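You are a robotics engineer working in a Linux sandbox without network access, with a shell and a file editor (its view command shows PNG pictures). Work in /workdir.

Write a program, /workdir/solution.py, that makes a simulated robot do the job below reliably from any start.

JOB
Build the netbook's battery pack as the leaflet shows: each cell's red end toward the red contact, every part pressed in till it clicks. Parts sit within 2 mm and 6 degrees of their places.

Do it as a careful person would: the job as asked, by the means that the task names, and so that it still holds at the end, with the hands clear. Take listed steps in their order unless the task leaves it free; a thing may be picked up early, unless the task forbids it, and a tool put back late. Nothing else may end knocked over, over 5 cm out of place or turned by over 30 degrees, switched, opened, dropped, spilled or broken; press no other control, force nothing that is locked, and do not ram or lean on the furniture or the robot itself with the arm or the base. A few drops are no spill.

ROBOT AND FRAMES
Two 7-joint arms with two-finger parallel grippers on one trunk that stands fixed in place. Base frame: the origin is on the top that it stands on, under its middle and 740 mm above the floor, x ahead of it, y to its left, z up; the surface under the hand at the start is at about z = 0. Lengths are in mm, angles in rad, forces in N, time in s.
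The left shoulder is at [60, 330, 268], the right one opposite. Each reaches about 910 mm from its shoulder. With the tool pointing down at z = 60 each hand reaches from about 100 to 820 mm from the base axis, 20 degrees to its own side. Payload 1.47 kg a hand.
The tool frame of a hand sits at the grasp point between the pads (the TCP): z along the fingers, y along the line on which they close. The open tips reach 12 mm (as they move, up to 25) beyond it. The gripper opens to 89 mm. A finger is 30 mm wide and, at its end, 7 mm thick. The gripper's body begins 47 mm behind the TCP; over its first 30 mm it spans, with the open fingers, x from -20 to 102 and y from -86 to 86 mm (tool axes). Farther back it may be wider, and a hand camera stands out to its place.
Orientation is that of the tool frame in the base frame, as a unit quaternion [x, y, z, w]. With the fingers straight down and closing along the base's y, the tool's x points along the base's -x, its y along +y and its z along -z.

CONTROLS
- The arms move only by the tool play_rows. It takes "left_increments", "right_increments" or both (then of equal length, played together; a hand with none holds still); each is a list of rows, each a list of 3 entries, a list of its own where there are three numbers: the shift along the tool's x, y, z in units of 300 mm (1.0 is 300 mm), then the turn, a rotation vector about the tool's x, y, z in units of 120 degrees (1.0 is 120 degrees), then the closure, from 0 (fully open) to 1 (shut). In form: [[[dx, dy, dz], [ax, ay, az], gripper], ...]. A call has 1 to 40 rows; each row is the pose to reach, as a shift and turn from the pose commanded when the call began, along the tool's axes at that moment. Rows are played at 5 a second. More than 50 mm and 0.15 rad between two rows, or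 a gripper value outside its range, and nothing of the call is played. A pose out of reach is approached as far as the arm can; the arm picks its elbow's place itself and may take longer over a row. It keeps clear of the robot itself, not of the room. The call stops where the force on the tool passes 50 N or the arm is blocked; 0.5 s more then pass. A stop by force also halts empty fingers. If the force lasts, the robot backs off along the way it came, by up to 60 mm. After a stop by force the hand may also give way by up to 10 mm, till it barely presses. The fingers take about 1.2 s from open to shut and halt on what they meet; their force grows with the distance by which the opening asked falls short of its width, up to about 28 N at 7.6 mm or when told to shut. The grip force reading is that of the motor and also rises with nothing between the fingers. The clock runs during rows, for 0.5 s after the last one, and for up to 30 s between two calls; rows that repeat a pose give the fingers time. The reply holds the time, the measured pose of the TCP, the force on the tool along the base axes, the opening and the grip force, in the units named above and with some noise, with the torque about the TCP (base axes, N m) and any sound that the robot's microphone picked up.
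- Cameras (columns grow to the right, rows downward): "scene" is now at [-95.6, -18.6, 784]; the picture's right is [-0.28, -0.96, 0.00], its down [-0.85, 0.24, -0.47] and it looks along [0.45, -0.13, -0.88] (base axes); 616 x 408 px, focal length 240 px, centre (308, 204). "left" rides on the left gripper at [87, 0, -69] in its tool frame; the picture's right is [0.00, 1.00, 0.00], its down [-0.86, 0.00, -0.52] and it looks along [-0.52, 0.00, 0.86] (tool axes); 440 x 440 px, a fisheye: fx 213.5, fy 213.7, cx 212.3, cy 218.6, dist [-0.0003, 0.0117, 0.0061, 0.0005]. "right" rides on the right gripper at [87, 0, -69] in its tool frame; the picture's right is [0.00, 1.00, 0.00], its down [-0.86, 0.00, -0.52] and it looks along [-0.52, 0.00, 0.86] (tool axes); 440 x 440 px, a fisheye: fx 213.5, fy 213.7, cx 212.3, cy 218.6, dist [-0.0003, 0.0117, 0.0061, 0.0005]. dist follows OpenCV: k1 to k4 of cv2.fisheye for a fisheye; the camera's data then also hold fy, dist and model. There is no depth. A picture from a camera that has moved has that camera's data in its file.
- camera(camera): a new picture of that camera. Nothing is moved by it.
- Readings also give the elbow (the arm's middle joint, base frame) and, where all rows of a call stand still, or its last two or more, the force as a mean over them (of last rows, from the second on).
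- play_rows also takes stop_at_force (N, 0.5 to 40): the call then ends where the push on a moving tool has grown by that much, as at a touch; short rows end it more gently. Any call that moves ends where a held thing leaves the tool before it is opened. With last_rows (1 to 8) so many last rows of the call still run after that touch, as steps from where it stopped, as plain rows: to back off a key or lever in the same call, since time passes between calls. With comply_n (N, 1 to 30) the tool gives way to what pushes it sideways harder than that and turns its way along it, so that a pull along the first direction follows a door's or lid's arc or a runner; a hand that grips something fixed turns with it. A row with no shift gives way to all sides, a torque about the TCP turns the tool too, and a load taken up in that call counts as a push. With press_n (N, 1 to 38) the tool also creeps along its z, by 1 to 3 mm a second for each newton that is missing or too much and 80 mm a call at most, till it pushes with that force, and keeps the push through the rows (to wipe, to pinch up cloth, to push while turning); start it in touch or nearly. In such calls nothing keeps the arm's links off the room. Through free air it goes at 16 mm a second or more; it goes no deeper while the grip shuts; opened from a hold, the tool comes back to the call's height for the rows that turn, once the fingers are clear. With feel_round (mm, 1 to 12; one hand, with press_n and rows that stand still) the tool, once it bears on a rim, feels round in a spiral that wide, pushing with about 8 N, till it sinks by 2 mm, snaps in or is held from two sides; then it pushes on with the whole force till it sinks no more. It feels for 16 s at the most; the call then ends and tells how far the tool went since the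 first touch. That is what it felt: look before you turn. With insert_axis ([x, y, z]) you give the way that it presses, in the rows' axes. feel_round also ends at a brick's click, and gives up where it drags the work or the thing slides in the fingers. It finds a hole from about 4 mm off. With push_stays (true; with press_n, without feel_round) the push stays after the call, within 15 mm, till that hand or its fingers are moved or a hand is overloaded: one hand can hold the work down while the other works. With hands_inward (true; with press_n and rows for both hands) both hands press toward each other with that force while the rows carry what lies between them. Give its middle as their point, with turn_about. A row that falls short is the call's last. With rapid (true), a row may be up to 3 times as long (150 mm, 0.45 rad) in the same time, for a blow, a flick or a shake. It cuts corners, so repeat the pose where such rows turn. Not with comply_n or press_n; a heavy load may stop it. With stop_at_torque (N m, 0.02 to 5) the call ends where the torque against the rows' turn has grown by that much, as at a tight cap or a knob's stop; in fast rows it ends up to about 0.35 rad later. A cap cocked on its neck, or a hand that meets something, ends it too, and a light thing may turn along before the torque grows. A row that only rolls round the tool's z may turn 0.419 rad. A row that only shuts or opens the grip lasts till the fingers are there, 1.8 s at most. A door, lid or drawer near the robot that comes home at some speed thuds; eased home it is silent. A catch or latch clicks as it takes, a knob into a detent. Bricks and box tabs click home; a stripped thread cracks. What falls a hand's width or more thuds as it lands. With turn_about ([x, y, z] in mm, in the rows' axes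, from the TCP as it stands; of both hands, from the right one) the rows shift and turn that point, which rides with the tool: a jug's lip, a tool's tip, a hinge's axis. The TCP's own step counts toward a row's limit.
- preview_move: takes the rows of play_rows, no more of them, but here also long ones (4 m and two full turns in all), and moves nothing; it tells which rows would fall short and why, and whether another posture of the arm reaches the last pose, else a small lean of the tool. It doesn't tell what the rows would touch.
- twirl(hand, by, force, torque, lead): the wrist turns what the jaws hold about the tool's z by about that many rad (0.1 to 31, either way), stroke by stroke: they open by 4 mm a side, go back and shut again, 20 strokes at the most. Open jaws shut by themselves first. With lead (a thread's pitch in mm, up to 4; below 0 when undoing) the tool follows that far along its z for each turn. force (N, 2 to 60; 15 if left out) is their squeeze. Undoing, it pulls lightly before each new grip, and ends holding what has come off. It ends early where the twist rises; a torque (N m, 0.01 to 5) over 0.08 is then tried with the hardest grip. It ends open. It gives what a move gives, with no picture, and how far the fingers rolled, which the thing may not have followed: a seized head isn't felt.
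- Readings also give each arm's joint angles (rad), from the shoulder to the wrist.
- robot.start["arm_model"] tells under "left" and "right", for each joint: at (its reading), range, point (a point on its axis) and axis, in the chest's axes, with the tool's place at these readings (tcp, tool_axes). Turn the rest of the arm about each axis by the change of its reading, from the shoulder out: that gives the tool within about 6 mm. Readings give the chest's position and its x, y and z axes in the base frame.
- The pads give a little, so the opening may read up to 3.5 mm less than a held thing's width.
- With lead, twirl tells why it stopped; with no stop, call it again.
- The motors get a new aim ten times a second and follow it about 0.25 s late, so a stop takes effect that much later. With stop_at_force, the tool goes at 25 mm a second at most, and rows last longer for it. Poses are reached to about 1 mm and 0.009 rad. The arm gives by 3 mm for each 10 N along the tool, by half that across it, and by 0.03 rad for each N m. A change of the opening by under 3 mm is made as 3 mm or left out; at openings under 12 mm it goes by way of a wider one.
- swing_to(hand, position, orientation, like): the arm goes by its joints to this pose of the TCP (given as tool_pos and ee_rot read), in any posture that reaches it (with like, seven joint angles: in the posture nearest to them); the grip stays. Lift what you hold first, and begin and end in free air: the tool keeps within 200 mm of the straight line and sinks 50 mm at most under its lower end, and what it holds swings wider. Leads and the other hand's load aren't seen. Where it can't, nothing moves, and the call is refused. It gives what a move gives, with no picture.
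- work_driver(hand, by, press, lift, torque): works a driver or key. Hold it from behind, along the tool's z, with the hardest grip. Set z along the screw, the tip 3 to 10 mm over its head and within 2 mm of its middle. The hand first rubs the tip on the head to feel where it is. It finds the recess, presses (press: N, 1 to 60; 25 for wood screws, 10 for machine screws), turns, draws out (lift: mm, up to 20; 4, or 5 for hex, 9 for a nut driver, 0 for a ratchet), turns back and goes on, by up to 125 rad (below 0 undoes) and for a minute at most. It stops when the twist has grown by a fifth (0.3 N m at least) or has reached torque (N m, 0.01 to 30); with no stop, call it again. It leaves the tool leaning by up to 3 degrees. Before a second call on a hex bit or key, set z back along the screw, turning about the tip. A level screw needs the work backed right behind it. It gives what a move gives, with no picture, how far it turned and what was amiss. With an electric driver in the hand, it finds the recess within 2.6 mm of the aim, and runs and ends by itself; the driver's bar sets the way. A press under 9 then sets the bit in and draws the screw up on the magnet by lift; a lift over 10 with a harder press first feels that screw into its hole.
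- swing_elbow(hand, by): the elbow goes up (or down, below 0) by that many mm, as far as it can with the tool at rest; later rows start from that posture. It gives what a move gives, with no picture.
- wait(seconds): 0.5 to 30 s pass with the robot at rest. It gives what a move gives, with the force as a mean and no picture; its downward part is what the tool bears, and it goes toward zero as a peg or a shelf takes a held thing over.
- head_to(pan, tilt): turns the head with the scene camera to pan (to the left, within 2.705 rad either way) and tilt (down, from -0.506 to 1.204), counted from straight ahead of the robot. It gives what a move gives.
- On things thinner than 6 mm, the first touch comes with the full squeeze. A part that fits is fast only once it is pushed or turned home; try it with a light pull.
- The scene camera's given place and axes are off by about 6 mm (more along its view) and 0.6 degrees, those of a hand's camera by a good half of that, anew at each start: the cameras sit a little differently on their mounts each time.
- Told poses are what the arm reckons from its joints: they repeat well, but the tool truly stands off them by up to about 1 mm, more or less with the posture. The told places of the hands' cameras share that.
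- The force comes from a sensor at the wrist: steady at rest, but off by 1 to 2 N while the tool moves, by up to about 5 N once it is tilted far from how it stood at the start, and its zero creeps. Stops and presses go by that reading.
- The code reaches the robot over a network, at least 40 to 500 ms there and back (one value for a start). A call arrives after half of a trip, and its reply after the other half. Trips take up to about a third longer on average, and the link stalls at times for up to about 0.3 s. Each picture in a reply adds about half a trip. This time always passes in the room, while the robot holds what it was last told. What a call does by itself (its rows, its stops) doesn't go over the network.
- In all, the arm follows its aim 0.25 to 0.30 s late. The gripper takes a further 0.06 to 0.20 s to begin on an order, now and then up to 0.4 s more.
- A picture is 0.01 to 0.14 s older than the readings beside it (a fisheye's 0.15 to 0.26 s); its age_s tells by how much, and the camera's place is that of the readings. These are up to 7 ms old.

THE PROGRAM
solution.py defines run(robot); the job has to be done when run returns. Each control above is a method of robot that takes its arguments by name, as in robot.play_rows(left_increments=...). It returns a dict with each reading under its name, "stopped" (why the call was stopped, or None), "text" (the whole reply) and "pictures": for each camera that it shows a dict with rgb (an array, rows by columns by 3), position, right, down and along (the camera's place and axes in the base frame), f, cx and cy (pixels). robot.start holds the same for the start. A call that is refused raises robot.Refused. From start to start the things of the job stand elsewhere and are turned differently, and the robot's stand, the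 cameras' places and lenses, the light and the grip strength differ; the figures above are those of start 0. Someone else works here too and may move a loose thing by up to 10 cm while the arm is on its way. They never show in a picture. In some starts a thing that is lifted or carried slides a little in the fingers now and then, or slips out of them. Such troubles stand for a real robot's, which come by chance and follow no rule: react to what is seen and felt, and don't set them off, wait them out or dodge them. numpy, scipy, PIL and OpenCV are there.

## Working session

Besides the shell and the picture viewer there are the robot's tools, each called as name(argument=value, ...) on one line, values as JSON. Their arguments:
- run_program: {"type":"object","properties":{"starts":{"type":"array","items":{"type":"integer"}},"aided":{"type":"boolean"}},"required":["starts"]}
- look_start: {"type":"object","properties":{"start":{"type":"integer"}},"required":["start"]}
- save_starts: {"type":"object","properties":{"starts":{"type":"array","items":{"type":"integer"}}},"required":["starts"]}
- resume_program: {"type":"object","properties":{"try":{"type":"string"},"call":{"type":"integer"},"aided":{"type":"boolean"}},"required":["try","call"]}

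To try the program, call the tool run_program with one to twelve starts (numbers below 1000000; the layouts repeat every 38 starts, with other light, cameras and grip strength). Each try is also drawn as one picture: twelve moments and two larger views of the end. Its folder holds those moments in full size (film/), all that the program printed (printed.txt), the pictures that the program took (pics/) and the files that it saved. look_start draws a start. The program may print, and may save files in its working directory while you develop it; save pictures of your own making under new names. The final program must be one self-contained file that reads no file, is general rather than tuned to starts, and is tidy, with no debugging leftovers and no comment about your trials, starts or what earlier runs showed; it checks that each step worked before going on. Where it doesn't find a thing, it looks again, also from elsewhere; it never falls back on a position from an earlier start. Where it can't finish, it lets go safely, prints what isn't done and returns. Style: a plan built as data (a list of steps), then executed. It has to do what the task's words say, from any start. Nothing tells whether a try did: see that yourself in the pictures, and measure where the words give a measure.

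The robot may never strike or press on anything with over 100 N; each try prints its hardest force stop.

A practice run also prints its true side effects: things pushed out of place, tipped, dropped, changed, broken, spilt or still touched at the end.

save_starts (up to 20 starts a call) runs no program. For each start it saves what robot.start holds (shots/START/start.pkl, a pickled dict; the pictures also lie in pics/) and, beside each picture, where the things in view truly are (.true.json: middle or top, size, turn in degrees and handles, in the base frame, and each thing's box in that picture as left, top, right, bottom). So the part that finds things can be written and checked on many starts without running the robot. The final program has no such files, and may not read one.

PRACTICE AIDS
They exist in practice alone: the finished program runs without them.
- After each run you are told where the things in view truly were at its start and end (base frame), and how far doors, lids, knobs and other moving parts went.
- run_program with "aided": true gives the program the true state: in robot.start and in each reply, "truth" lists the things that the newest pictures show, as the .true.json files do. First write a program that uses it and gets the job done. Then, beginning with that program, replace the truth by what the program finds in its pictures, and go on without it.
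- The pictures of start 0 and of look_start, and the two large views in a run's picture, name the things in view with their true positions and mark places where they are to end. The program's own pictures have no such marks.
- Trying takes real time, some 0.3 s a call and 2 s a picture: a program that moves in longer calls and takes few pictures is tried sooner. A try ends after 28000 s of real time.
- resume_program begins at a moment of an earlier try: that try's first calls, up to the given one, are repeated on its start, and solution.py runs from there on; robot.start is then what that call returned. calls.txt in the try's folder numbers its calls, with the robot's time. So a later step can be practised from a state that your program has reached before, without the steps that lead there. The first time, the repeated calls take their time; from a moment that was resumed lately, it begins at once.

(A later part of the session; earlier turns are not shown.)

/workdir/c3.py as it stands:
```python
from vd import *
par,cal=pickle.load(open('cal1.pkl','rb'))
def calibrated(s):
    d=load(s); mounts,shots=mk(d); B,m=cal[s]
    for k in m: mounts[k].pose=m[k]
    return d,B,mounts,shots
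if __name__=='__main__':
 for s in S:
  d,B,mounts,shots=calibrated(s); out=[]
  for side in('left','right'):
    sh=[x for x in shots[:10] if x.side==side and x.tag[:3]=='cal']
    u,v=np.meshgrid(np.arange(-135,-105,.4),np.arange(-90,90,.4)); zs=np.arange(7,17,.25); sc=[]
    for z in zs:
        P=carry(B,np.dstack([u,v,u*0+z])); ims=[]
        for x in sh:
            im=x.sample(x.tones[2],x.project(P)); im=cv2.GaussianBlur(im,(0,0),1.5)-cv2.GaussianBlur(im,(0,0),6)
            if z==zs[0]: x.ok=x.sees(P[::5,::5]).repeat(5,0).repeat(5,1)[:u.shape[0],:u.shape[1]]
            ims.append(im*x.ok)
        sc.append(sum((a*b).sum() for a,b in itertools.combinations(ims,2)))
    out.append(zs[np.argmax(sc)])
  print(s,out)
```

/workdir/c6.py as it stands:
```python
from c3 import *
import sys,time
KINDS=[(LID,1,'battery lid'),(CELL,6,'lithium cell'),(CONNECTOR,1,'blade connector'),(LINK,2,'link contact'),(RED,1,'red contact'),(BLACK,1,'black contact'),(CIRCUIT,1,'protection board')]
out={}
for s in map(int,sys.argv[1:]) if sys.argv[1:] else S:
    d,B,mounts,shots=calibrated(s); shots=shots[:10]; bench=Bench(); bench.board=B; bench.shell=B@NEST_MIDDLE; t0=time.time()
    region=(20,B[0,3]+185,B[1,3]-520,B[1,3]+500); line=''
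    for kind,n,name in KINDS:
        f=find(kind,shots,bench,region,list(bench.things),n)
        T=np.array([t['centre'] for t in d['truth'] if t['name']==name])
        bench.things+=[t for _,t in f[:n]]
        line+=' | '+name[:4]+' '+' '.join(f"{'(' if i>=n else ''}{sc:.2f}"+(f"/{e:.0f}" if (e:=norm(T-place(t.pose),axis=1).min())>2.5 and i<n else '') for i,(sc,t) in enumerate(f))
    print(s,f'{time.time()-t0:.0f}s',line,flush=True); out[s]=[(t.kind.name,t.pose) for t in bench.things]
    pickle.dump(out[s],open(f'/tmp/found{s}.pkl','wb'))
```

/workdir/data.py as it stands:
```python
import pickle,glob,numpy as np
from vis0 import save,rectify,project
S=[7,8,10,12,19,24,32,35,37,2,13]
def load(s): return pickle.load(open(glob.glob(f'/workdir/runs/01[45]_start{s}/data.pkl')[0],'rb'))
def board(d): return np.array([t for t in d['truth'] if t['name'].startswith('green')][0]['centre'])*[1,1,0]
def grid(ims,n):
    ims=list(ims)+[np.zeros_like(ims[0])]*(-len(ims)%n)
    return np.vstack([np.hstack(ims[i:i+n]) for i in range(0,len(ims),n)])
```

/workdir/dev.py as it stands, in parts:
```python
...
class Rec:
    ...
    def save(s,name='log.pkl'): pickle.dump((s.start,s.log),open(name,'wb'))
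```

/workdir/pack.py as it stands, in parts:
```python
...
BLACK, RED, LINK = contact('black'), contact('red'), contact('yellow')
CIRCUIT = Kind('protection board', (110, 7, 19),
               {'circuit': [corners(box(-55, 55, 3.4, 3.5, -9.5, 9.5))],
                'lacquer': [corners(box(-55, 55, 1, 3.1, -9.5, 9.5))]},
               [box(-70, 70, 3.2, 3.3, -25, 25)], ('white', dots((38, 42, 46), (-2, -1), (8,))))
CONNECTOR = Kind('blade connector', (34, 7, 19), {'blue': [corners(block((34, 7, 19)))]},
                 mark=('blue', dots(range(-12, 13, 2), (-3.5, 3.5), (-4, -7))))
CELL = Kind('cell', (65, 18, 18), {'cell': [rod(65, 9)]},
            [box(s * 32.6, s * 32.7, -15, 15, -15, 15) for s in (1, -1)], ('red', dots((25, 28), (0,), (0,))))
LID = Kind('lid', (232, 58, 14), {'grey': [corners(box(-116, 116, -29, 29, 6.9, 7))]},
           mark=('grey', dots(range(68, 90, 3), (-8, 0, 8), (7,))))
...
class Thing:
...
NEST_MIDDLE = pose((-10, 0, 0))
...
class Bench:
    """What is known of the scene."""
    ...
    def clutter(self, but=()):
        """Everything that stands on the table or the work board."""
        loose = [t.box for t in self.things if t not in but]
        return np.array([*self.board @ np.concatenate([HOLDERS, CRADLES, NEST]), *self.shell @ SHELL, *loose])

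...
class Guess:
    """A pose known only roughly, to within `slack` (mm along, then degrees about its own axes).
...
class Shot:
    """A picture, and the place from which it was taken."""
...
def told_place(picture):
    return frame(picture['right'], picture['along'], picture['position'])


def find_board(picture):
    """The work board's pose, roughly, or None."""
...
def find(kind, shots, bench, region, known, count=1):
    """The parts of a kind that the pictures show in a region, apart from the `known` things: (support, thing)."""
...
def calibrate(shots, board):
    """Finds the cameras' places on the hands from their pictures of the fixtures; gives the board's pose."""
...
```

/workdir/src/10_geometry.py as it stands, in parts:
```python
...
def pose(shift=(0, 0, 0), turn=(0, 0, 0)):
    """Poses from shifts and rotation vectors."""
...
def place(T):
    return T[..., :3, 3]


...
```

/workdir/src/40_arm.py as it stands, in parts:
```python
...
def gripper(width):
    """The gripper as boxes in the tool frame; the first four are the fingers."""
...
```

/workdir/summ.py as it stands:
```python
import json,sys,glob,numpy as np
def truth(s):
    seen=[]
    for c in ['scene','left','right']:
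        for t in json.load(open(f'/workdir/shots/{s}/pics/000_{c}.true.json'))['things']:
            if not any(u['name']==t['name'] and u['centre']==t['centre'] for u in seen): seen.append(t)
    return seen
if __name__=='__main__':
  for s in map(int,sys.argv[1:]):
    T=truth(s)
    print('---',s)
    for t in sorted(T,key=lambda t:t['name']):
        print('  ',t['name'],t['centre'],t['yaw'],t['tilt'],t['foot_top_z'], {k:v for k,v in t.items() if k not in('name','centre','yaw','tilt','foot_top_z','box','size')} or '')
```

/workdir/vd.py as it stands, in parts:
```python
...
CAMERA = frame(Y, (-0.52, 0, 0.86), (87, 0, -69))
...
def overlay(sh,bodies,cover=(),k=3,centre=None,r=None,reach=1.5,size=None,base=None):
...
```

run_program(starts=[0,1,48,50,51,16,18,25,28,70,33,73], aided=true)

```text
start 0: the program ran to its end; ended at 92 s after 48 calls; force stops 0; side effects: none; picture: runs/016_start0/film.png
truly, at the start (base frame, mm): black contact middle [365.0, 25.0, 25.0], turned -90.0 degrees; link contact middle [255.0, 8.0, 15.0], turned -149.0 degrees; link contact middle [385.0, 228.0, 15.0], turned 90.0 degrees; red contact middle [333.0, 157.0, 15.0], turned 36.0 degrees; lithium cell middle [374.0, -340.0, 26.0], turned -90.0 degrees; lithium cell middle [452.0, -419.0, 18.0], turned 176.0 degrees; lithium cell middle [299.0, -340.0, 26.0], turned -90.0 degrees; lithium cell middle [250.0, -508.0, 21.0], turned 130.0 degrees; lithium cell middle [156.0, -35.0, 21.0], turned 74.0 degrees; lithium cell middle [169.0, -514.0, 21.0], turned -15.0 degrees; protection board middle [266.0, 253.0, 3.0], turned 3.0 degrees; blade connector middle [127.0, 38.0, 3.0], turned 90.0 degrees; battery lid middle [390.0, -145.0, 19.0], turned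 -90.0 degrees; battery leaflet middle [565.0, -130.0, 133.0], turned -90.0 degrees; battery shell middle [280.0, -145.0, 23.0], turned -90.0 degrees; green work board middle [290.0, -145.0, 10.0], turned -90.0 degrees
truly, at the end (base frame, mm): black contact middle [365.0, 25.0, 25.0], turned -90.0 degrees; link contact middle [255.0, 8.0, 15.0], turned -149.0 degrees; link contact middle [385.0, 228.0, 15.0], turned 90.0 degrees; red contact middle [333.0, 157.0, 15.0], turned 36.0 degrees; lithium cell middle [374.0, -340.0, 26.0], turned -90.0 degrees; lithium cell middle [452.0, -419.0, 18.0], turned 176.0 degrees; lithium cell middle [299.0, -340.0, 26.0], turned -90.0 degrees; lithium cell middle [250.0, -508.0, 21.0], turned 130.0 degrees; lithium cell middle [156.0, -35.0, 21.0], turned 74.0 degrees; lithium cell middle [169.0, -514.0, 21.0], turned -15.0 degrees; protection board middle [266.0, 253.0, 3.0], turned 3.0 degrees; blade connector middle [127.0, 38.0, 3.0], turned 90.0 degrees; battery lid middle [390.0, -145.0, 19.0], turned -90.0 degrees; battery shell middle [280.0, -145.0, 23.0], turned -90.0 degrees; green work board middle [290.0, -145.0, 10.0], turned -90.0 degrees; battery leaflet middle [565.0, -130.0, 133.0], turned -90.0 degrees
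[[70, 281, 245], [-87, 310, 242], [-94, 111, 245], [57, 110, 252], [70, -399, 244], [-168, -370, 300], [-124, -12, 284], [74, -110, 252]]
14 shots, time 91

start 1: the program ran to its end; ended at 88 s after 48 calls; force stops 0; side effects: none; picture: runs/016_start1/film.png
truly, at the start (base frame, mm): black contact middle [482.0, 209.0, 15.0], turned 8.0 degrees; link contact middle [430.0, 202.0, 15.0], turned 74.0 degrees; link contact middle [348.0, 360.0, 15.0], turned 52.0 degrees; red contact middle [455.0, 377.0, 15.0], turned 49.0 degrees; lithium cell middle [400.0, -201.0, 21.0], turned 109.0 degrees; lithium cell middle [451.0, -364.0, 21.0], turned 119.0 degrees; lithium cell middle [466.0, -189.0, 21.0], turned 108.0 degrees; lithium cell middle [294.0, -324.0, 21.0], turned -112.0 degrees; lithium cell middle [137.0, -42.0, 9.0], turned -30.0 degrees; lithium cell middle [236.0, -309.0, 21.0], turned -78.0 degrees; protection board middle [325.0, 250.0, 25.0], turned -90.0 degrees; blade connector middle [269.0, -32.0, 15.0], turned 64.0 degrees; battery lid middle [440.0, 5.0, 19.0], turned -90.0 degrees; battery shell middle [330.0, 5.0, 23.0], turned -90.0 degrees; green work board middle [340.0, 5.0, 10.0], turned -90.0 degrees; battery leaflet middle [614.0, 29.0, 133.0], turned -89.0 degrees
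truly, at the end (base frame, mm): black contact middle [482.0, 209.0, 15.0], turned 8.0 degrees; link contact middle [430.0, 202.0, 15.0], turned 74.0 degrees; link contact middle [348.0, 360.0, 15.0], turned 52.0 degrees; red contact middle [455.0, 377.0, 15.0], turned 49.0 degrees; lithium cell middle [400.0, -201.0, 21.0], turned 109.0 degrees; lithium cell middle [451.0, -364.0, 21.0], turned 119.0 degrees; lithium cell middle [466.0, -189.0, 21.0], turned 108.0 degrees; lithium cell middle [294.0, -324.0, 21.0], turned -112.0 degrees; lithium cell middle [137.0, -42.0, 9.0], turned -30.0 degrees; lithium cell middle [236.0, -309.0, 21.0], turned -78.0 degrees; protection board middle [325.0, 250.0, 25.0], turned -90.0 degrees; blade connector middle [269.0, -32.0, 15.0], turned 64.0 degrees; battery lid middle [440.0, 5.0, 19.0], turned -90.0 degrees; battery shell middle [330.0, 5.0, 23.0], turned -90.0 degrees; battery leaflet middle [614.0, 29.0, 133.0], turned -89.0 degrees; green work board middle [340.0, 5.0, 10.0], turned -90.0 degrees
[[70, 280, 244], [-169, 311, 299], [-141, 110, 302], [18, 80, 245], [70, -281, 245], [-168, -311, 301], [-141, -110, 302], [18, -80, 245]]
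14 shots, time 88

start 48: the program ran to its end; ended at 86 s after 50 calls; force stops 0; side effects: none; picture: runs/016_start48/film.png
truly, at the start (base frame, mm): black contact middle [291.0, 65.0, 15.0], turned -118.0 degrees; link contact middle [420.0, 53.0, 15.0], turned -61.0 degrees; link contact middle [415.0, 301.0, 10.0], turned 88.0 degrees; red contact middle [350.0, 247.0, 15.0], turned 103.0 degrees; lithium cell middle [374.0, -290.0, 26.0], turned -90.0 degrees; lithium cell middle [345.0, -405.0, 21.0], turned 86.0 degrees; lithium cell middle [299.0, -290.0, 26.0], turned -90.0 degrees; lithium cell middle [426.0, -356.0, 21.0], turned -4.0 degrees; lithium cell middle [167.0, -327.0, 21.0], turned -83.0 degrees; lithium cell middle [188.0, -205.0, 21.0], turned -65.0 degrees; protection board middle [283.0, 287.0, 15.0], turned 111.0 degrees; blade connector middle [200.0, 189.0, 15.0], turned 86.0 degrees; battery lid middle [390.0, -95.0, 19.0], turned -90.0 degrees; battery leaflet middle [557.0, -91.0, 133.0], turned -89.0 degrees; battery shell middle [280.0, -95.0, 23.0], turned -90.0 degrees; green work board middle [290.0, -95.0, 10.0], turned -90.0 degrees
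truly, at the end (base frame, mm): black contact middle [291.0, 65.0, 15.0], turned -118.0 degrees; link contact middle [420.0, 53.0, 15.0], turned -61.0 degrees; link contact middle [415.0, 301.0, 10.0], turned 88.0 degrees; red contact middle [350.0, 247.0, 15.0], turned 103.0 degrees; lithium cell middle [374.0, -290.0, 26.0], turned -90.0 degrees; lithium cell middle [345.0, -405.0, 21.0], turned 86.0 degrees; lithium cell middle [299.0, -290.0, 26.0], turned -90.0 degrees; lithium cell middle [426.0, -356.0, 21.0], turned -4.0 degrees; lithium cell middle [167.0, -327.0, 21.0], turned -83.0 degrees; lithium cell middle [188.0, -205.0, 21.0], turned -65.0 degrees; protection board middle [283.0, 287.0, 15.0], turned 111.0 degrees; blade connector middle [200.0, 189.0, 15.0], turned 86.0 degrees; battery lid middle [390.0, -95.0, 19.0], turned -90.0 degrees; battery shell middle [280.0, -95.0, 23.0], turned -90.0 degrees; green work board middle [290.0, -95.0, 10.0], turned -90.0 degrees; battery leaflet middle [557.0, -91.0, 133.0], turned -89.0 degrees
[[70, 280, 244], [-125, 242, 284], [-141, 110, 302], [10, 110, 244], [130, -340, 244], [-120, -321, 300], [-169, -80, 300], [73, -110, 252]]
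14 shots, time 86

start 50: the program ran to its end; ended at 88 s after 48 calls; force stops 0; side effects: none; picture: runs/016_start50/film.png
truly, at the start (base frame, mm): black contact middle [303.0, 97.0, 15.0], turned -46.0 degrees; link contact middle [450.0, 30.0, 10.0], turned -1.0 degrees; link contact middle [440.0, 248.0, 15.0], turned -5.0 degrees; red contact middle [383.0, 276.0, 15.0], turned 83.0 degrees; lithium cell middle [340.0, -222.0, 21.0], turned 165.0 degrees; lithium cell middle [386.0, -450.0, 21.0], turned 3.0 degrees; lithium cell middle [265.0, -289.0, 21.0], turned 89.0 degrees; lithium cell middle [322.0, -453.0, 21.0], turned -93.0 degrees; lithium cell middle [157.0, -421.0, 21.0], turned -152.0 degrees; lithium cell middle [116.0, -223.0, 9.0], turned -63.0 degrees; protection board middle [296.0, 237.0, 15.0], turned 133.0 degrees; blade connector middle [199.0, -35.0, 15.0], turned 58.0 degrees; battery lid middle [390.0, -95.0, 19.0], turned -90.0 degrees; battery leaflet middle [556.0, -86.0, 133.0], turned -90.0 degrees; battery shell middle [280.0, -95.0, 23.0], turned -90.0 degrees; green work board middle [290.0, -95.0, 10.0], turned -90.0 degrees
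truly, at the end (base frame, mm): black contact middle [303.0, 97.0, 15.0], turned -46.0 degrees; link contact middle [450.0, 30.0, 10.0], turned -1.0 degrees; link contact middle [440.0, 248.0, 15.0], turned -5.0 degrees; red contact middle [383.0, 276.0, 15.0], turned 83.0 degrees; lithium cell middle [340.0, -222.0, 21.0], turned 165.0 degrees; lithium cell middle [386.0, -450.0, 21.0], turned 3.0 degrees; lithium cell middle [265.0, -289.0, 21.0], turned 89.0 degrees; lithium cell middle [322.0, -453.0, 21.0], turned -93.0 degrees; lithium cell middle [157.0, -421.0, 21.0], turned -152.0 degrees; lithium cell middle [116.0, -223.0, 9.0], turned -63.0 degrees; protection board middle [296.0, 237.0, 15.0], turned 133.0 degrees; blade connector middle [199.0, -35.0, 15.0], turned 58.0 degrees; battery lid middle [390.0, -95.0, 19.0], turned -90.0 degrees; battery shell middle [280.0, -95.0, 23.0], turned -90.0 degrees; green work board middle [290.0, -95.0, 10.0], turned -90.0 degrees; battery leaflet middle [556.0, -86.0, 133.0], turned -90.0 degrees
[[70, 280, 245], [-125, 242, 285], [-140, 110, 302], [9, 110, 244], [130, -340, 245], [-120, -322, 299], [-168, -80, 299], [73, -110, 252]]
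14 shots, time 87

start 51: the program ran to its end; ended at 90 s after 49 calls; force stops 0; side effects: none; picture: runs/016_start51/film.png
truly, at the start (base frame, mm): black contact middle [363.0, 19.0, 15.0], turned 18.0 degrees; link contact middle [472.0, 6.0, 15.0], turned -159.0 degrees; link contact middle [497.0, 171.0, 11.0], turned 0.0 degrees; red contact middle [441.0, 249.0, 10.0], turned 90.0 degrees; lithium cell middle [469.0, -314.0, 21.0], turned 52.0 degrees; lithium cell middle [399.0, -365.0, 21.0], turned 100.0 degrees; lithium cell middle [349.0, -340.0, 26.0], turned -90.0 degrees; lithium cell middle [481.0, -385.0, 21.0], turned -11.0 degrees; lithium cell middle [201.0, -322.0, 21.0], turned 161.0 degrees; lithium cell middle [207.0, -235.0, 21.0], turned 71.0 degrees; protection board middle [325.0, 100.0, 25.0], turned -90.0 degrees; blade connector middle [269.0, -72.0, 15.0], turned -70.0 degrees; battery lid middle [440.0, -145.0, 19.0], turned -90.0 degrees; battery leaflet middle [605.0, -145.0, 133.0], turned -90.0 degrees; battery shell middle [330.0, -145.0, 23.0], turned -90.0 degrees; green work board middle [340.0, -145.0, 10.0], turned -90.0 degrees
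truly, at the end (base frame, mm): black contact middle [363.0, 19.0, 15.0], turned 18.0 degrees; link contact middle [472.0, 6.0, 15.0], turned -159.0 degrees; link contact middle [497.0, 171.0, 11.0], turned 0.0 degrees; red contact middle [441.0, 249.0, 10.0], turned 90.0 degrees; lithium cell middle [469.0, -314.0, 21.0], turned 52.0 degrees; lithium cell middle [399.0, -365.0, 21.0], turned 100.0 degrees; lithium cell middle [349.0, -340.0, 26.0], turned -90.0 degrees; lithium cell middle [481.0, -385.0, 21.0], turned -11.0 degrees; lithium cell middle [201.0, -322.0, 21.0], turned 161.0 degrees; lithium cell middle [207.0, -235.0, 21.0], turned 71.0 degrees; protection board middle [325.0, 100.0, 25.0], turned -90.0 degrees; blade connector middle [269.0, -72.0, 15.0], turned -70.0 degrees; battery lid middle [440.0, -145.0, 19.0], turned -90.0 degrees; battery shell middle [330.0, -145.0, 23.0], turned -90.0 degrees; green work board middle [340.0, -145.0, 10.0], turned -90.0 degrees; battery leaflet middle [605.0, -145.0, 133.0], turned -90.0 degrees
[[70, 281, 244], [-168, 310, 300], [-210, 110, 244], [9, 110, 244], [130, -340, 244], [-174, -437, 284], [-169, -81, 300], [73, -110, 252]]
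14 shots, time 90

start 16: the program ran to its end; ended at 81 s after 48 calls; force stops 0; side effects: none; picture: runs/016_start16/film.png
truly, at the start (base frame, mm): black contact middle [280.0, 113.0, 15.0], turned -6.0 degrees; link contact middle [352.0, 146.0, 15.0], turned -95.0 degrees; link contact middle [351.0, 345.0, 11.0], turned 90.0 degrees; red contact middle [294.0, 277.0, 15.0], turned -140.0 degrees; lithium cell middle [406.0, -221.0, 21.0], turned 126.0 degrees; lithium cell middle [271.0, -417.0, 21.0], turned 161.0 degrees; lithium cell middle [310.0, -182.0, 21.0], turned 18.0 degrees; lithium cell middle [406.0, -337.0, 21.0], turned 77.0 degrees; lithium cell middle [112.0, -114.0, 15.0], turned -26.0 degrees; lithium cell middle [162.0, -145.0, 21.0], turned 179.0 degrees; protection board middle [258.0, 331.0, 15.0], turned 173.0 degrees; blade connector middle [141.0, 263.0, 15.0], turned 25.0 degrees; battery lid middle [390.0, -45.0, 19.0], turned -90.0 degrees; battery leaflet middle [560.0, -30.0, 133.0], turned -90.0 degrees; battery shell middle [280.0, -45.0, 23.0], turned -90.0 degrees; green work board middle [290.0, -45.0, 10.0], turned -90.0 degrees
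truly, at the end (base frame, mm): black contact middle [280.0, 113.0, 15.0], turned -6.0 degrees; link contact middle [352.0, 146.0, 15.0], turned -95.0 degrees; link contact middle [351.0, 345.0, 11.0], turned 90.0 degrees; red contact middle [294.0, 277.0, 15.0], turned -140.0 degrees; lithium cell middle [406.0, -221.0, 21.0], turned 126.0 degrees; lithium cell middle [271.0, -417.0, 21.0], turned 161.0 degrees; lithium cell middle [310.0, -182.0, 21.0], turned 18.0 degrees; lithium cell middle [406.0, -337.0, 21.0], turned 77.0 degrees; lithium cell middle [112.0, -114.0, 15.0], turned -26.0 degrees; lithium cell middle [162.0, -145.0, 21.0], turned 179.0 degrees; protection board middle [258.0, 331.0, 15.0], turned 173.0 degrees; blade connector middle [141.0, 263.0, 15.0], turned 25.0 degrees; battery lid middle [390.0, -45.0, 19.0], turned -90.0 degrees; battery shell middle [280.0, -45.0, 23.0], turned -90.0 degrees; green work board middle [290.0, -45.0, 10.0], turned -90.0 degrees; battery leaflet middle [560.0, -30.0, 133.0], turned -90.0 degrees
[[70, 280, 245], [-125, 243, 284], [-140, 110, 303], [18, 80, 245], [130, -340, 245], [-150, -408, 293], [-140, -109, 302], [18, -80, 244]]
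14 shots, time 81

start 18: the program ran to its end; ended at 78 s after 48 calls; force stops 0; side effects: none; picture: runs/016_start18/film.png
truly, at the start (base frame, mm): black contact middle [380.0, 174.0, 15.0], turned -1.0 degrees; link contact middle [415.0, 175.0, 25.0], turned -90.0 degrees; link contact middle [409.0, 340.0, 13.0], turned 90.0 degrees; red contact middle [374.0, 280.0, 15.0], turned -23.0 degrees; lithium cell middle [457.0, -210.0, 21.0], turned -116.0 degrees; lithium cell middle [437.0, -380.0, 21.0], turned -163.0 degrees; lithium cell middle [344.0, -182.0, 21.0], turned -162.0 degrees; lithium cell middle [411.0, -483.0, 9.0], turned -180.0 degrees; lithium cell middle [239.0, 59.0, 21.0], turned -49.0 degrees; lithium cell middle [201.0, -204.0, 21.0], turned -8.0 degrees; protection board middle [300.0, 225.0, 15.0], turned 78.0 degrees; blade connector middle [193.0, 163.0, 15.0], turned 160.0 degrees; battery lid middle [440.0, -45.0, 19.0], turned -90.0 degrees; battery leaflet middle [609.0, -41.0, 133.0], turned -91.0 degrees; battery shell middle [330.0, -45.0, 23.0], turned -90.0 degrees; green work board middle [340.0, -45.0, 10.0], turned -90.0 degrees
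truly, at the end (base frame, mm): black contact middle [380.0, 174.0, 15.0], turned -1.0 degrees; link contact middle [415.0, 175.0, 25.0], turned -90.0 degrees; link contact middle [409.0, 340.0, 13.0], turned 90.0 degrees; red contact middle [374.0, 280.0, 15.0], turned -23.0 degrees; lithium cell middle [457.0, -210.0, 21.0], turned -116.0 degrees; lithium cell middle [437.0, -380.0, 21.0], turned -163.0 degrees; lithium cell middle [344.0, -182.0, 21.0], turned -162.0 degrees; lithium cell middle [411.0, -483.0, 9.0], turned -180.0 degrees; lithium cell middle [239.0, 59.0, 21.0], turned -49.0 degrees; lithium cell middle [201.0, -204.0, 21.0], turned -8.0 degrees; protection board middle [300.0, 225.0, 15.0], turned 78.0 degrees; blade connector middle [193.0, 163.0, 15.0], turned 160.0 degrees; battery lid middle [440.0, -45.0, 19.0], turned -90.0 degrees; battery shell middle [330.0, -45.0, 23.0], turned -90.0 degrees; green work board middle [340.0, -45.0, 10.0], turned -90.0 degrees
[[70, 280, 244], [-169, 310, 300], [-209, 110, 245], [17, 80, 244], [130, -340, 245], [-169, -370, 300], [-149, -182, 293], [64, -106, 252]]
14 shots, time 78

start 25: the program ran to its end; ended at 76 s after 48 calls; force stops 0; side effects: none; picture: runs/016_start25/film.png
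truly, at the start (base frame, mm): black contact middle [435.0, 197.0, 15.0], turned -12.0 degrees; link contact middle [365.0, 225.0, 25.0], turned -90.0 degrees; link contact middle [326.0, 264.0, 15.0], turned -165.0 degrees; red contact middle [279.0, 352.0, 15.0], turned -83.0 degrees; lithium cell middle [399.0, -154.0, 21.0], turned -179.0 degrees; lithium cell middle [414.0, -318.0, 21.0], turned -70.0 degrees; lithium cell middle [404.0, -212.0, 21.0], turned 48.0 degrees; lithium cell middle [315.0, -358.0, 21.0], turned 44.0 degrees; lithium cell middle [189.0, -215.0, 21.0], turned -33.0 degrees; lithium cell middle [227.0, -356.0, 21.0], turned 96.0 degrees; protection board middle [373.0, 367.0, 15.0], turned -1.0 degrees; blade connector middle [207.0, 179.0, 15.0], turned 149.0 degrees; battery lid middle [390.0, 5.0, 19.0], turned -90.0 degrees; battery leaflet middle [556.0, 74.0, 133.0], turned -90.0 degrees; battery shell middle [280.0, 5.0, 23.0], turned -90.0 degrees; green work board middle [290.0, 5.0, 10.0], turned -90.0 degrees
truly, at the end (base frame, mm): black contact middle [435.0, 197.0, 15.0], turned -12.0 degrees; link contact middle [365.0, 225.0, 25.0], turned -90.0 degrees; link contact middle [326.0, 264.0, 15.0], turned -165.0 degrees; red contact middle [279.0, 352.0, 15.0], turned -83.0 degrees; lithium cell middle [399.0, -154.0, 21.0], turned -179.0 degrees; lithium cell middle [414.0, -318.0, 21.0], turned -70.0 degrees; lithium cell middle [404.0, -212.0, 21.0], turned 48.0 degrees; lithium cell middle [315.0, -358.0, 21.0], turned 44.0 degrees; lithium cell middle [189.0, -215.0, 21.0], turned -33.0 degrees; lithium cell middle [227.0, -356.0, 21.0], turned 96.0 degrees; protection board middle [373.0, 367.0, 15.0], turned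 -1.0 degrees; blade connector middle [207.0, 179.0, 15.0], turned 149.0 degrees; battery lid middle [390.0, 5.0, 19.0], turned -90.0 degrees; battery leaflet middle [556.0, 74.0, 133.0], turned -90.0 degrees; battery shell middle [280.0, 5.0, 23.0], turned -90.0 degrees; green work board middle [290.0, 5.0, 10.0], turned -90.0 degrees
[[70, 280, 244], [-19, 372, 269], [-140, 110, 301], [18, 81, 245], [71, -280, 244], [-125, -242, 284], [-140, -109, 302], [19, -80, 244]]
14 shots, time 76

start 28: the program ran to its end; ended at 74 s after 48 calls; force stops 0; side effects: none; picture: runs/016_start28/film.png
truly, at the start (base frame, mm): black contact middle [389.0, -49.0, 15.0], turned 8.0 degrees; link contact middle [302.0, 118.0, 15.0], turned -122.0 degrees; link contact middle [364.0, 225.0, 15.0], turned 86.0 degrees; red contact middle [335.0, 331.0, 15.0], turned 72.0 degrees; lithium cell middle [424.0, -240.0, 26.0], turned -90.0 degrees; lithium cell middle [485.0, -292.0, 21.0], turned 179.0 degrees; lithium cell middle [382.0, -206.0, 21.0], turned 86.0 degrees; lithium cell middle [461.0, -415.0, 21.0], turned 127.0 degrees; lithium cell middle [194.0, -225.0, 21.0], turned 103.0 degrees; lithium cell middle [274.0, -345.0, 26.0], turned -90.0 degrees; protection board middle [325.0, 200.0, 25.0], turned -90.0 degrees; blade connector middle [220.0, -53.0, 15.0], turned 68.0 degrees; battery lid middle [440.0, -45.0, 19.0], turned -90.0 degrees; battery shell middle [330.0, -45.0, 23.0], turned -90.0 degrees; green work board middle [340.0, -45.0, 10.0], turned -90.0 degrees; battery leaflet middle [611.0, -39.0, 133.0], turned -89.0 degrees
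truly, at the end (base frame, mm): black contact middle [389.0, -49.0, 15.0], turned 8.0 degrees; link contact middle [302.0, 118.0, 15.0], turned -122.0 degrees; link contact middle [364.0, 225.0, 15.0], turned 86.0 degrees; red contact middle [335.0, 331.0, 15.0], turned 72.0 degrees; lithium cell middle [424.0, -240.0, 26.0], turned -90.0 degrees; lithium cell middle [485.0, -292.0, 21.0], turned 179.0 degrees; lithium cell middle [382.0, -206.0, 21.0], turned 86.0 degrees; lithium cell middle [461.0, -415.0, 21.0], turned 127.0 degrees; lithium cell middle [194.0, -225.0, 21.0], turned 103.0 degrees; lithium cell middle [274.0, -345.0, 26.0], turned -90.0 degrees; protection board middle [325.0, 200.0, 25.0], turned -90.0 degrees; blade connector middle [220.0, -53.0, 15.0], turned 68.0 degrees; battery lid middle [440.0, -45.0, 19.0], turned -90.0 degrees; battery shell middle [330.0, -45.0, 23.0], turned -90.0 degrees; green work board middle [340.0, -45.0, 10.0], turned -90.0 degrees
[[70, 280, 245], [-169, 310, 300], [-210, 110, 244], [17, 80, 245], [130, -340, 244], [-168, -370, 300], [-150, -182, 293], [63, -106, 252]]
14 shots, time 74

start 70: the program ran to its end; ended at 73 s after 48 calls; force stops 0; side effects: none; picture: runs/016_start70/film.png
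truly, at the start (base frame, mm): black contact middle [415.0, 125.0, 25.0], turned -90.0 degrees; link contact middle [342.0, 97.0, 15.0], turned -116.0 degrees; link contact middle [423.0, 331.0, 15.0], turned 65.0 degrees; red contact middle [487.0, 273.0, 15.0], turned -12.0 degrees; lithium cell middle [424.0, -240.0, 26.0], turned -90.0 degrees; lithium cell middle [472.0, -376.0, 21.0], turned 27.0 degrees; lithium cell middle [380.0, -182.0, 21.0], turned 179.0 degrees; lithium cell middle [313.0, -387.0, 21.0], turned 50.0 degrees; lithium cell middle [244.0, -138.0, 21.0], turned 37.0 degrees; lithium cell middle [216.0, -386.0, 21.0], turned -98.0 degrees; protection board middle [435.0, 207.0, 15.0], turned -169.0 degrees; blade connector middle [264.0, 252.0, 15.0], turned -174.0 degrees; battery lid middle [420.0, -41.0, 19.0], turned -82.0 degrees; battery leaflet middle [605.0, -45.0, 133.0], turned -90.0 degrees; battery shell middle [330.0, -45.0, 23.0], turned -90.0 degrees; green work board middle [340.0, -45.0, 10.0], turned -90.0 degrees
truly, at the end (base frame, mm): black contact middle [415.0, 125.0, 25.0], turned -90.0 degrees; link contact middle [342.0, 97.0, 15.0], turned -116.0 degrees; link contact middle [423.0, 331.0, 15.0], turned 65.0 degrees; red contact middle [487.0, 273.0, 15.0], turned -12.0 degrees; lithium cell middle [424.0, -240.0, 26.0], turned -90.0 degrees; lithium cell middle [472.0, -376.0, 21.0], turned 27.0 degrees; lithium cell middle [380.0, -182.0, 21.0], turned 179.0 degrees; lithium cell middle [313.0, -387.0, 21.0], turned 50.0 degrees; lithium cell middle [244.0, -138.0, 21.0], turned 37.0 degrees; lithium cell middle [216.0, -386.0, 21.0], turned -98.0 degrees; protection board middle [435.0, 207.0, 15.0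], turned -169.0 degrees; blade connector middle [264.0, 252.0, 15.0], turned -174.0 degrees; battery lid middle [420.0, -41.0, 19.0], turned -82.0 degrees; battery shell middle [330.0, -45.0, 23.0], turned -90.0 degrees; green work board middle [340.0, -45.0, 10.0], turned -90.0 degrees; battery leaflet middle [605.0, -45.0, 133.0], turned -90.0 degrees
[[70, 280, 244], [-169, 310, 300], [-210, 110, 245], [17, 79, 244], [130, -340, 244], [-169, -370, 299], [-151, -183, 292], [63, -106, 252]]
14 shots, time 73

start 33: the program ran to its end; ended at 88 s after 48 calls; force stops 0; side effects: none; picture: runs/016_start33/film.png
truly, at the start (base frame, mm): black contact middle [390.0, 103.0, 15.0], turned -133.0 degrees; link contact middle [468.0, 86.0, 15.0], turned 29.0 degrees; link contact middle [368.0, 229.0, 15.0], turned -61.0 degrees; red contact middle [468.0, 217.0, 15.0], turned -122.0 degrees; lithium cell middle [460.0, -308.0, 21.0], turned -112.0 degrees; lithium cell middle [448.0, -450.0, 21.0], turned -137.0 degrees; lithium cell middle [373.0, -272.0, 21.0], turned -89.0 degrees; lithium cell middle [289.0, -551.0, 9.0], turned 132.0 degrees; lithium cell middle [224.0, -179.0, 21.0], turned 166.0 degrees; lithium cell middle [198.0, -289.0, 21.0], turned -149.0 degrees; protection board middle [400.0, 284.0, 15.0], turned 172.0 degrees; blade connector middle [181.0, 82.0, 12.0], turned -165.0 degrees; battery lid middle [440.0, -95.0, 19.0], turned -90.0 degrees; battery leaflet middle [605.0, -95.0, 133.0], turned -90.0 degrees; battery shell middle [330.0, -95.0, 23.0], turned -90.0 degrees; green work board middle [340.0, -95.0, 10.0], turned -90.0 degrees
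truly, at the end (base frame, mm): black contact middle [390.0, 103.0, 15.0], turned -133.0 degrees; link contact middle [468.0, 86.0, 15.0], turned 29.0 degrees; link contact middle [368.0, 229.0, 15.0], turned -61.0 degrees; red contact middle [468.0, 217.0, 15.0], turned -122.0 degrees; lithium cell middle [460.0, -308.0, 21.0], turned -112.0 degrees; lithium cell middle [448.0, -450.0, 21.0], turned -137.0 degrees; lithium cell middle [373.0, -272.0, 21.0], turned -89.0 degrees; lithium cell middle [289.0, -551.0, 9.0], turned 132.0 degrees; lithium cell middle [224.0, -179.0, 21.0], turned 166.0 degrees; lithium cell middle [198.0, -289.0, 21.0], turned -149.0 degrees; protection board middle [400.0, 284.0, 15.0], turned 172.0 degrees; blade connector middle [181.0, 82.0, 12.0], turned -165.0 degrees; battery lid middle [440.0, -95.0, 19.0], turned -90.0 degrees; battery shell middle [330.0, -95.0, 23.0], turned -90.0 degrees; green work board middle [340.0, -95.0, 10.0], turned -90.0 degrees; battery leaflet middle [605.0, -95.0, 133.0], turned -90.0 degrees
[[69, 280, 244], [-169, 310, 299], [-210, 110, 245], [17, 80, 244], [130, -340, 244], [-169, -370, 300], [-168, -80, 300], [73, -109, 252]]
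14 shots, time 88

start 73: the program ran to its end; ended at 72 s after 48 calls; force stops 0; side effects: none; picture: runs/016_start73/film.png
truly, at the start (base frame, mm): black contact middle [291.0, 137.0, 15.0], turned 156.0 degrees; link contact middle [426.0, 139.0, 15.0], turned 17.0 degrees; link contact middle [448.0, 230.0, 12.0], turned 0.0 degrees; red contact middle [379.0, 344.0, 11.0], turned 90.0 degrees; lithium cell middle [374.0, -240.0, 26.0], turned -90.0 degrees; lithium cell middle [451.0, -394.0, 18.0], turned 174.0 degrees; lithium cell middle [266.0, -249.0, 21.0], turned 88.0 degrees; lithium cell middle [355.0, -441.0, 9.0], turned 6.0 degrees; lithium cell middle [144.0, -195.0, 21.0], turned 119.0 degrees; lithium cell middle [45.0, -184.0, 9.0], turned -47.0 degrees; protection board middle [249.0, 301.0, 15.0], turned 57.0 degrees; blade connector middle [116.0, -16.0, 3.0], turned 95.0 degrees; battery lid middle [390.0, -45.0, 19.0], turned -90.0 degrees; battery leaflet middle [559.0, -34.0, 133.0], turned -91.0 degrees; battery shell middle [280.0, -45.0, 23.0], turned -90.0 degrees; green work board middle [290.0, -45.0, 10.0], turned -90.0 degrees
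truly, at the end (base frame, mm): black contact middle [291.0, 137.0, 15.0], turned 156.0 degrees; link contact middle [426.0, 139.0, 15.0], turned 17.0 degrees; link contact middle [448.0, 230.0, 12.0], turned 0.0 degrees; red contact middle [379.0, 344.0, 11.0], turned 90.0 degrees; lithium cell middle [374.0, -240.0, 26.0], turned -90.0 degrees; lithium cell middle [451.0, -394.0, 18.0], turned 174.0 degrees; lithium cell middle [266.0, -249.0, 21.0], turned 88.0 degrees; lithium cell middle [355.0, -441.0, 9.0], turned 6.0 degrees; lithium cell middle [144.0, -195.0, 21.0], turned 119.0 degrees; lithium cell middle [45.0, -184.0, 9.0], turned -47.0 degrees; protection board middle [249.0, 301.0, 15.0], turned 57.0 degrees; blade connector middle [116.0, -16.0, 3.0], turned 95.0 degrees; battery lid middle [390.0, -45.0, 19.0], turned -90.0 degrees; battery shell middle [280.0, -45.0, 23.0], turned -90.0 degrees; green work board middle [290.0, -45.0, 10.0], turned -90.0 degrees; battery leaflet middle [559.0, -34.0, 133.0], turned -91.0 degrees
[[69, 280, 245], [-125, 243, 284], [-141, 110, 302], [18, 80, 244], [130, -340, 244], [-150, -408, 294], [-169, -80, 300], [73, -109, 252]]
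14 shots, time 72
```

```bash
cd /workdir && ls runs/016_start0 runs/016_start0/pics | head -50 | tr '\n' ' '; cat runs/016_start0/pics/$(ls runs/016_start0/pics | grep json | sed -n 5p); head -5 runs/016_start0/calls.txt | cut -c1-300
```

```text
runs/016_start0: calls.txt film film.png pics printed.txt solution.py  runs/016_start0/pics: 000_left.json 000_left.png 000_right.json 000_right.png 000_scene.json 000_scene.png 006_left.json 006_left.png 010_left.json 010_left.png 014_left.json 014_left.png 017_left.json 017_left.png 024_left.json 024_left.png 028_left.json 028_left.png 032_left.json 032_left.png 037_right.json 037_right.png 041_right.json 041_right.png 045_right.json 045_right.png 049_right.json 049_right.png 054_right.json 054_right.png 058_right.json 058_right.png 062_right.json 062_right.png {"position": [202.9, 174.8, 241.8], "right": [-0.4408, 0.8656, 0.2379], "down": [0.8976, 0.4278, 0.1067], "along": [-0.0094, 0.2605, -0.9654], "f": 213.5, "cx": 212.3, "cy": 218.6, "fy": 213.7, "dist": [-0.0003, 0.0117, 0.0061, 0.0005], "model": "fisheye", "age_s": 0.176}1 2.8 s swing_to
2 5.7 s swing_to
3 8.1 s swing_to
4 9.5 s wait
5 9.8 s camera
```

```bash
cd /workdir && cat > c9.py <<'E'
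from vd import *
import sys,time,json
from summ import truth
S2=[0,1,48,50,51,16,18,25,28,70,33,73]
def pic(f):
    p=json.load(open(f)); p['rgb']=cv2.imread(f[:-5]+'.png')[...,::-1].copy(); return p
def load2(s):
    fs=sorted(glob.glob(f'runs/016_start{s}/pics/*.json')); mounts={k:Guess(CAMERA,(2.5,2.5,6,.35,.35,.35)) for k in('left','right')}; shots=[]
    for f in fs[3:]:
        p=pic(f); T=told_place(p)@inv(CAMERA); shots.append(Shot(p,T,mounts['left' if 'left' in f[-10:] else 'right'],T@gripper(89)[:-1]))
    bench=Bench(); bench.board,sup=calibrate(shots,find_board(pic(fs[2]))); bench.shell=bench.board@NEST_MIDDLE
    return bench,shots,truth(s%38),sup
KINDS=[(LID,1,'battery lid'),(CELL,6,'lithium cell'),(CONNECTOR,1,'blade connector'),(LINK,2,'link contact'),(RED,1,'red contact'),(BLACK,1,'black contact'),(CIRCUIT,1,'protection board')]
if __name__=='__main__':
  for s in map(int,sys.argv[1:]):
    bench,shots,TT,sup=load2(s); B=bench.board; t0=time.time()
    region=(20,B[0,3]+185,B[1,3]-520,B[1,3]+500); line=''
    for kind,n,name in KINDS:
        f=find(kind,shots,bench,region,list(bench.things),n)
        T=np.array([t['centre'] for t in TT if t['name']==name]+[[0,0,0]])
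        bench.things+=[t for _,t in f[:n]]
        line+=' | '+name[:4]+' '+' '.join(f"{'(' if i>=n else ''}{sc*100:.0f}"+(f"/{e:.0f}" if (e:=norm(T-place(t.pose),axis=1).min())>2.5+(kind is CIRCUIT) and i<n else '') for i,(sc,t) in enumerate(f))
    print(s,f'{sup:.2f} {time.time()-t0:.0f}s',line,flush=True)
    pickle.dump([(t.kind.name,t.pose) for t in bench.things],open(f'/tmp/found{s}.pkl','wb'))
E
export OMP_NUM_THREADS=1 OPENBLAS_NUM_THREADS=1; (python3 c9.py 0 1 48 50 51 16 >/tmp/o1 2>&1 &); python3 c9.py 18 25 28 70 33 73; sleep 8; cat /tmp/o1
```

```text
18 0.64 27s  | batt 84 (39 | lith 81 79 76 75 72 68 (40 | blad 38/8 (18 | link 60 60 (57 | red  59 (0 | blac 50 (22 | prot 71 (2
25 0.68 27s  | batt 85 (28 | lith 76 75 72 70 68 66 (35 | blad 57 (0 | link 58 58 (48 | red  54 (20 | blac 48 (21 | prot 72 (27
28 0.60 28s  | batt 84 (35 | lith 85 76 73 71 70 64 (37 | blad 52 (0 | link 66 47 (19 | red  64 (39 | blac 42 (8 | prot 27 (5
70 0.60 26s  | batt 84 | lith 79 70 68 66 62 62 (52 | blad 44 (0 | link 58 49 (32 | red  65 (36 | blac 63/4 (28 | prot 64 (9
33 0.60 26s  | batt 85 | lith 73 72 69 68 67 66 (35 | blad 41 (0 | link 55/3 40 (1 | red  63 (10 | blac 47 (18 | prot 56 (49
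73 0.69 28s  | batt 85 (31 | lith 77 76 76 74 73 61 (36 | blad 35 (0 | link 44 41 (17 | red  58 (7 | blac 58 (23 | prot 72 (2
0 0.68 29s  | batt 85 | lith 79 78 75 73 70 69 (42 | blad 43 (0 | link 71 58 (46 | red  63 (19 | blac 57/5 (55 | prot 69 (16
1 0.67 30s  | batt 84 (37 | lith 88 81 81 80 67 66 (51 | blad 46 (0 | link 49 44 (33 | red  72 (48 | blac 48 (21 | prot 27 (9
48 0.71 28s  | batt 88 (17 | lith 81 75 74 74 73 69 (39 | blad 53 (0 | link 51/3 49 (25 | red  65 (20 | blac 68 (26 | prot 67 (0
50 0.67 27s  | batt 85 (34 | lith 77 72 70 70 69 66/167 (35 | blad 46 (0 | link 55 36 (30 | red  63 (25 | blac 61 (22 | prot 72 (10
51 0.63 26s  | batt 86 | lith 79 77 76 74 64/3 62 (0 | blad 38 (0 | link 52/5 43 (22 | red  45/4 (18 | blac 68 (21 | prot 32 (22
16 0.69 27s  | batt 89 (1 | lith 83 77 74 70 69 65 (36 | blad 50/8 (0 | link 45 44/3 (40 | red  54 (16 | blac 73 (17 | prot 74 (53
```

```bash
cd /workdir && cat > c10.py <<'E'
from c3 import *
import sys,time
K={'battery lid':LID,'lithium cell':CELL,'blade connector':CONNECTOR,'link contact':LINK,'red contact':RED,'black contact':BLACK,'protection board':CIRCUIT}
KN={k.name:k for k in K.values()}
def cases(s):
    d,B,mounts,shots=calibrated(s); bench=Bench(); bench.board=B; bench.shell=B@NEST_MIDDLE
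    bench.things=[Thing(KN[n],p) for n,p in pickle.load(open(f'/tmp/found{s}.pkl','rb'))]
    G={}
    for x in shots[10:]: G.setdefault(x.tag.rsplit('|',1)[0],[]).append(x)
    for tag,sh in G.items():
        name,c=tag.split('|'); c=np.array(eval(c)); kind=K[name]
        me=min([t for t in bench.things if t.kind is kind],key=lambda t:norm(place(t.pose)-c))
        yield bench,kind,me,c,sh,[t for t in d['truth'] if t['centre']==list(c)][0]
if __name__=='__main__':
  out=[]
  for s in S:
    line=''
    for bench,kind,me,c,sh,tr in cases(s):
        known=[t for t in bench.things if t is not me]
        f=find(kind,sh,bench,(c[0]-25,c[0]+25,c[1]-25,c[1]+25),known)
        if not f: line+=f' {kind.name[:4]} none'; continue
        sc,t=f[0]; e=place(t.pose)-c; tilt=np.degrees(np.arccos(abs(t.pose[2,2])))
        de=min(abs(tilt-tr['tilt']),abs(180-tilt-tr['tilt'])) if kind.thin else 0
        line+=f" {kind.name[:4]} {sc*100:.0f}"+(f"/{np.round(e,1)}" if norm(e)>1.5 else '')+(f" t{de:.0f}" if de>3 else '')
        out.append((s,kind.name,t.pose,c,sc))
    print(s,line,flush=True)
  pickle.dump(out,open('/tmp/close.pkl','wb'))
E
export OMP_NUM_THREADS=1 OPENBLAS_NUM_THREADS=1; python3 c6.py 10 12 13 >/dev/null; python3 c10.py
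```

```text
7  prot 74 red  62 yell 54 yell none blac 62 cell 79 lid 47/[ -0.1 -26.2   0.9] blad 53 cell 61 cell 56
8  prot 80 red  75 yell 71 yell 63 blad 20/[ 1.8  1.3 -2.5] t54 blac 65 cell 71 lid 48/[ -0.4 -27.    0.6] cell 71 cell 67
10  yell 58 prot 74 red  51 blad 55 blac 67 yell 50 lid 48/[  0.3 -22.4   0.5] cell none cell 61 cell 66
12  red  64 yell 57 prot 72 blac 60 yell 56 blad 59 lid 81 cell 55 cell 59
19  prot 64 red  70 yell 51 yell 49 blac 57 blad 62 lid 80 cell 64 cell 82 cell 71
24  red  57 yell 56 prot 76 yell 62 blac 38 blad 50 lid 44/[-0.7 51.6  0.7] cell 63 cell 59 cell 66
32  yell 60 red  63 blad 64 prot 71 blac 67 yell 52 lid 84 cell 74 cell 62 cell 64
35  red  78 prot 72 yell 76 yell 61 blac 42 blad 45 lid 52/[ -0.5 -22.    0.1] cell 73 cell 63 cell 63
37  red  59 yell 51/[-0.3 -1.9 -0.2] prot 66/[-1.  -0.8  1.2] yell 51 blac 63 lid 70 blad 42/[-1.6 -0.4  0.7] cell 65 cell 63 cell 76
2  red  61 yell 63 prot 73 blac 54/[ 0.1 -0.5  1.8] t12 yell 60 blad 40 lid 45/[ -0.3 -22.8   0.2] cell 59 cell 53 cell 58Traceback (most recent call last):
  File "/workdir/c10.py", line 18, in <module>
    for bench,kind,me,c,sh,tr in cases(s):
                                 ~~~~~^^^
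  File "/workdir/c10.py", line 11, in cases
    name,c=tag.split('|'); c=np.array(eval(c)); kind=K[name]
    ^^^^^^
ValueError: not enough values to unpack (expected 2, got 1)
```

```bash
cd /workdir && sed -i 's/for x in shots\[10:\]: G/for x in [x for x in shots if "|" in x.tag]: G/' c10.py && cat > c11.py <<'E'
from c10 import *
ims=[]
for a in sys.argv[1:]:
    s,name=a.split(':'); 
    for bench,kind,me,c,sh,tr in cases(int(s)):
        if not kind.name.startswith(name): continue
        known=[t for t in bench.things if t is not me and norm(place(t.pose)-c)>15]
        f=find(kind,sh,bench,(c[0]-25,c[0]+25,c[1]-25,c[1]+25),known); print(s,kind.name,tr['centre'],tr['tilt'],[(round(a,2),place(t.pose)) for a,t in f])
        if f:
          t=f[0][1]
          for x in sh: ims.append(overlay(x,[Guess(t.pose,0,kind.shape,kind.blind)],bench.clutter([me]),centre=c,r=kind.size[0]*.8+15,size=300))
save('/tmp/a.png',grid(ims,6))
E
python3 c11.py 8:blade 37:blade 2:blade 2:black 24:black 35:black 37:yellow 7:yellow 13:prot 37:prot
```

```text
8 blade connector [185.0, 100.0, 12.0] 126 [(np.float64(0.2), array([186.83, 101.34,   9.47]))]
37 blade connector [223.0, -148.0, 15.0] 90 [(np.float64(0.42), array([ 221.45, -148.4 ,   15.71]))]
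2 blade connector [264.0, -27.0, 15.0] 90 [(np.float64(0.4), array([263.93, -26.71,  15.64]))]
2 black contact [416.0, 148.0, 15.0] 90 [(np.float64(0.54), array([416.11, 147.51,  16.78])), (np.float64(0.32), array([413.3 , 133.14,  17.49]))]
24 black contact [365.0, 205.0, 15.0] 90 [(np.float64(0.38), array([364.33, 205.56,  14.62])), (np.float64(0.17), array([353.97, 219.57,  14.51]))]
35 black contact [291.0, 137.0, 15.0] 90 [(np.float64(0.42), array([290.  , 137.58,  14.63])), (np.float64(0.19), array([280.83, 182.65,  21.42]))]
37 yellow contact [471.0, 183.0, 15.0] 90 [(np.float64(0.51), array([470.68, 181.15,  14.79])), (np.float64(0.36), array([477.66, 175.05,   7.31]))]
37 yellow contact [375.0, 70.0, 15.0] 90 [(np.float64(0.51), array([374.14,  69.42,  14.7 ]))]
7 yellow contact [364.0, 251.0, 15.0] 90 [(np.float64(0.54), array([364.42, 250.2 ,  15.06]))]
7 yellow contact [415.0, 175.0, 25.0] 0 [(np.float64(0.72), array([415.67, 174.44,  25.14])), (np.float64(0.31), array([414.24, 168.65,  14.5 ]))]
13 protection board [325.0, 100.0, 25.0] 0 [(np.float64(0.33), array([323.27,  99.79,  23.86]))]
37 protection board [492.0, 122.0, 15.0] 96 [(np.float64(0.66), array([491.01, 121.22,  16.25])), (np.float64(0.03), array([407.11,  83.58,  18.18]))]
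```

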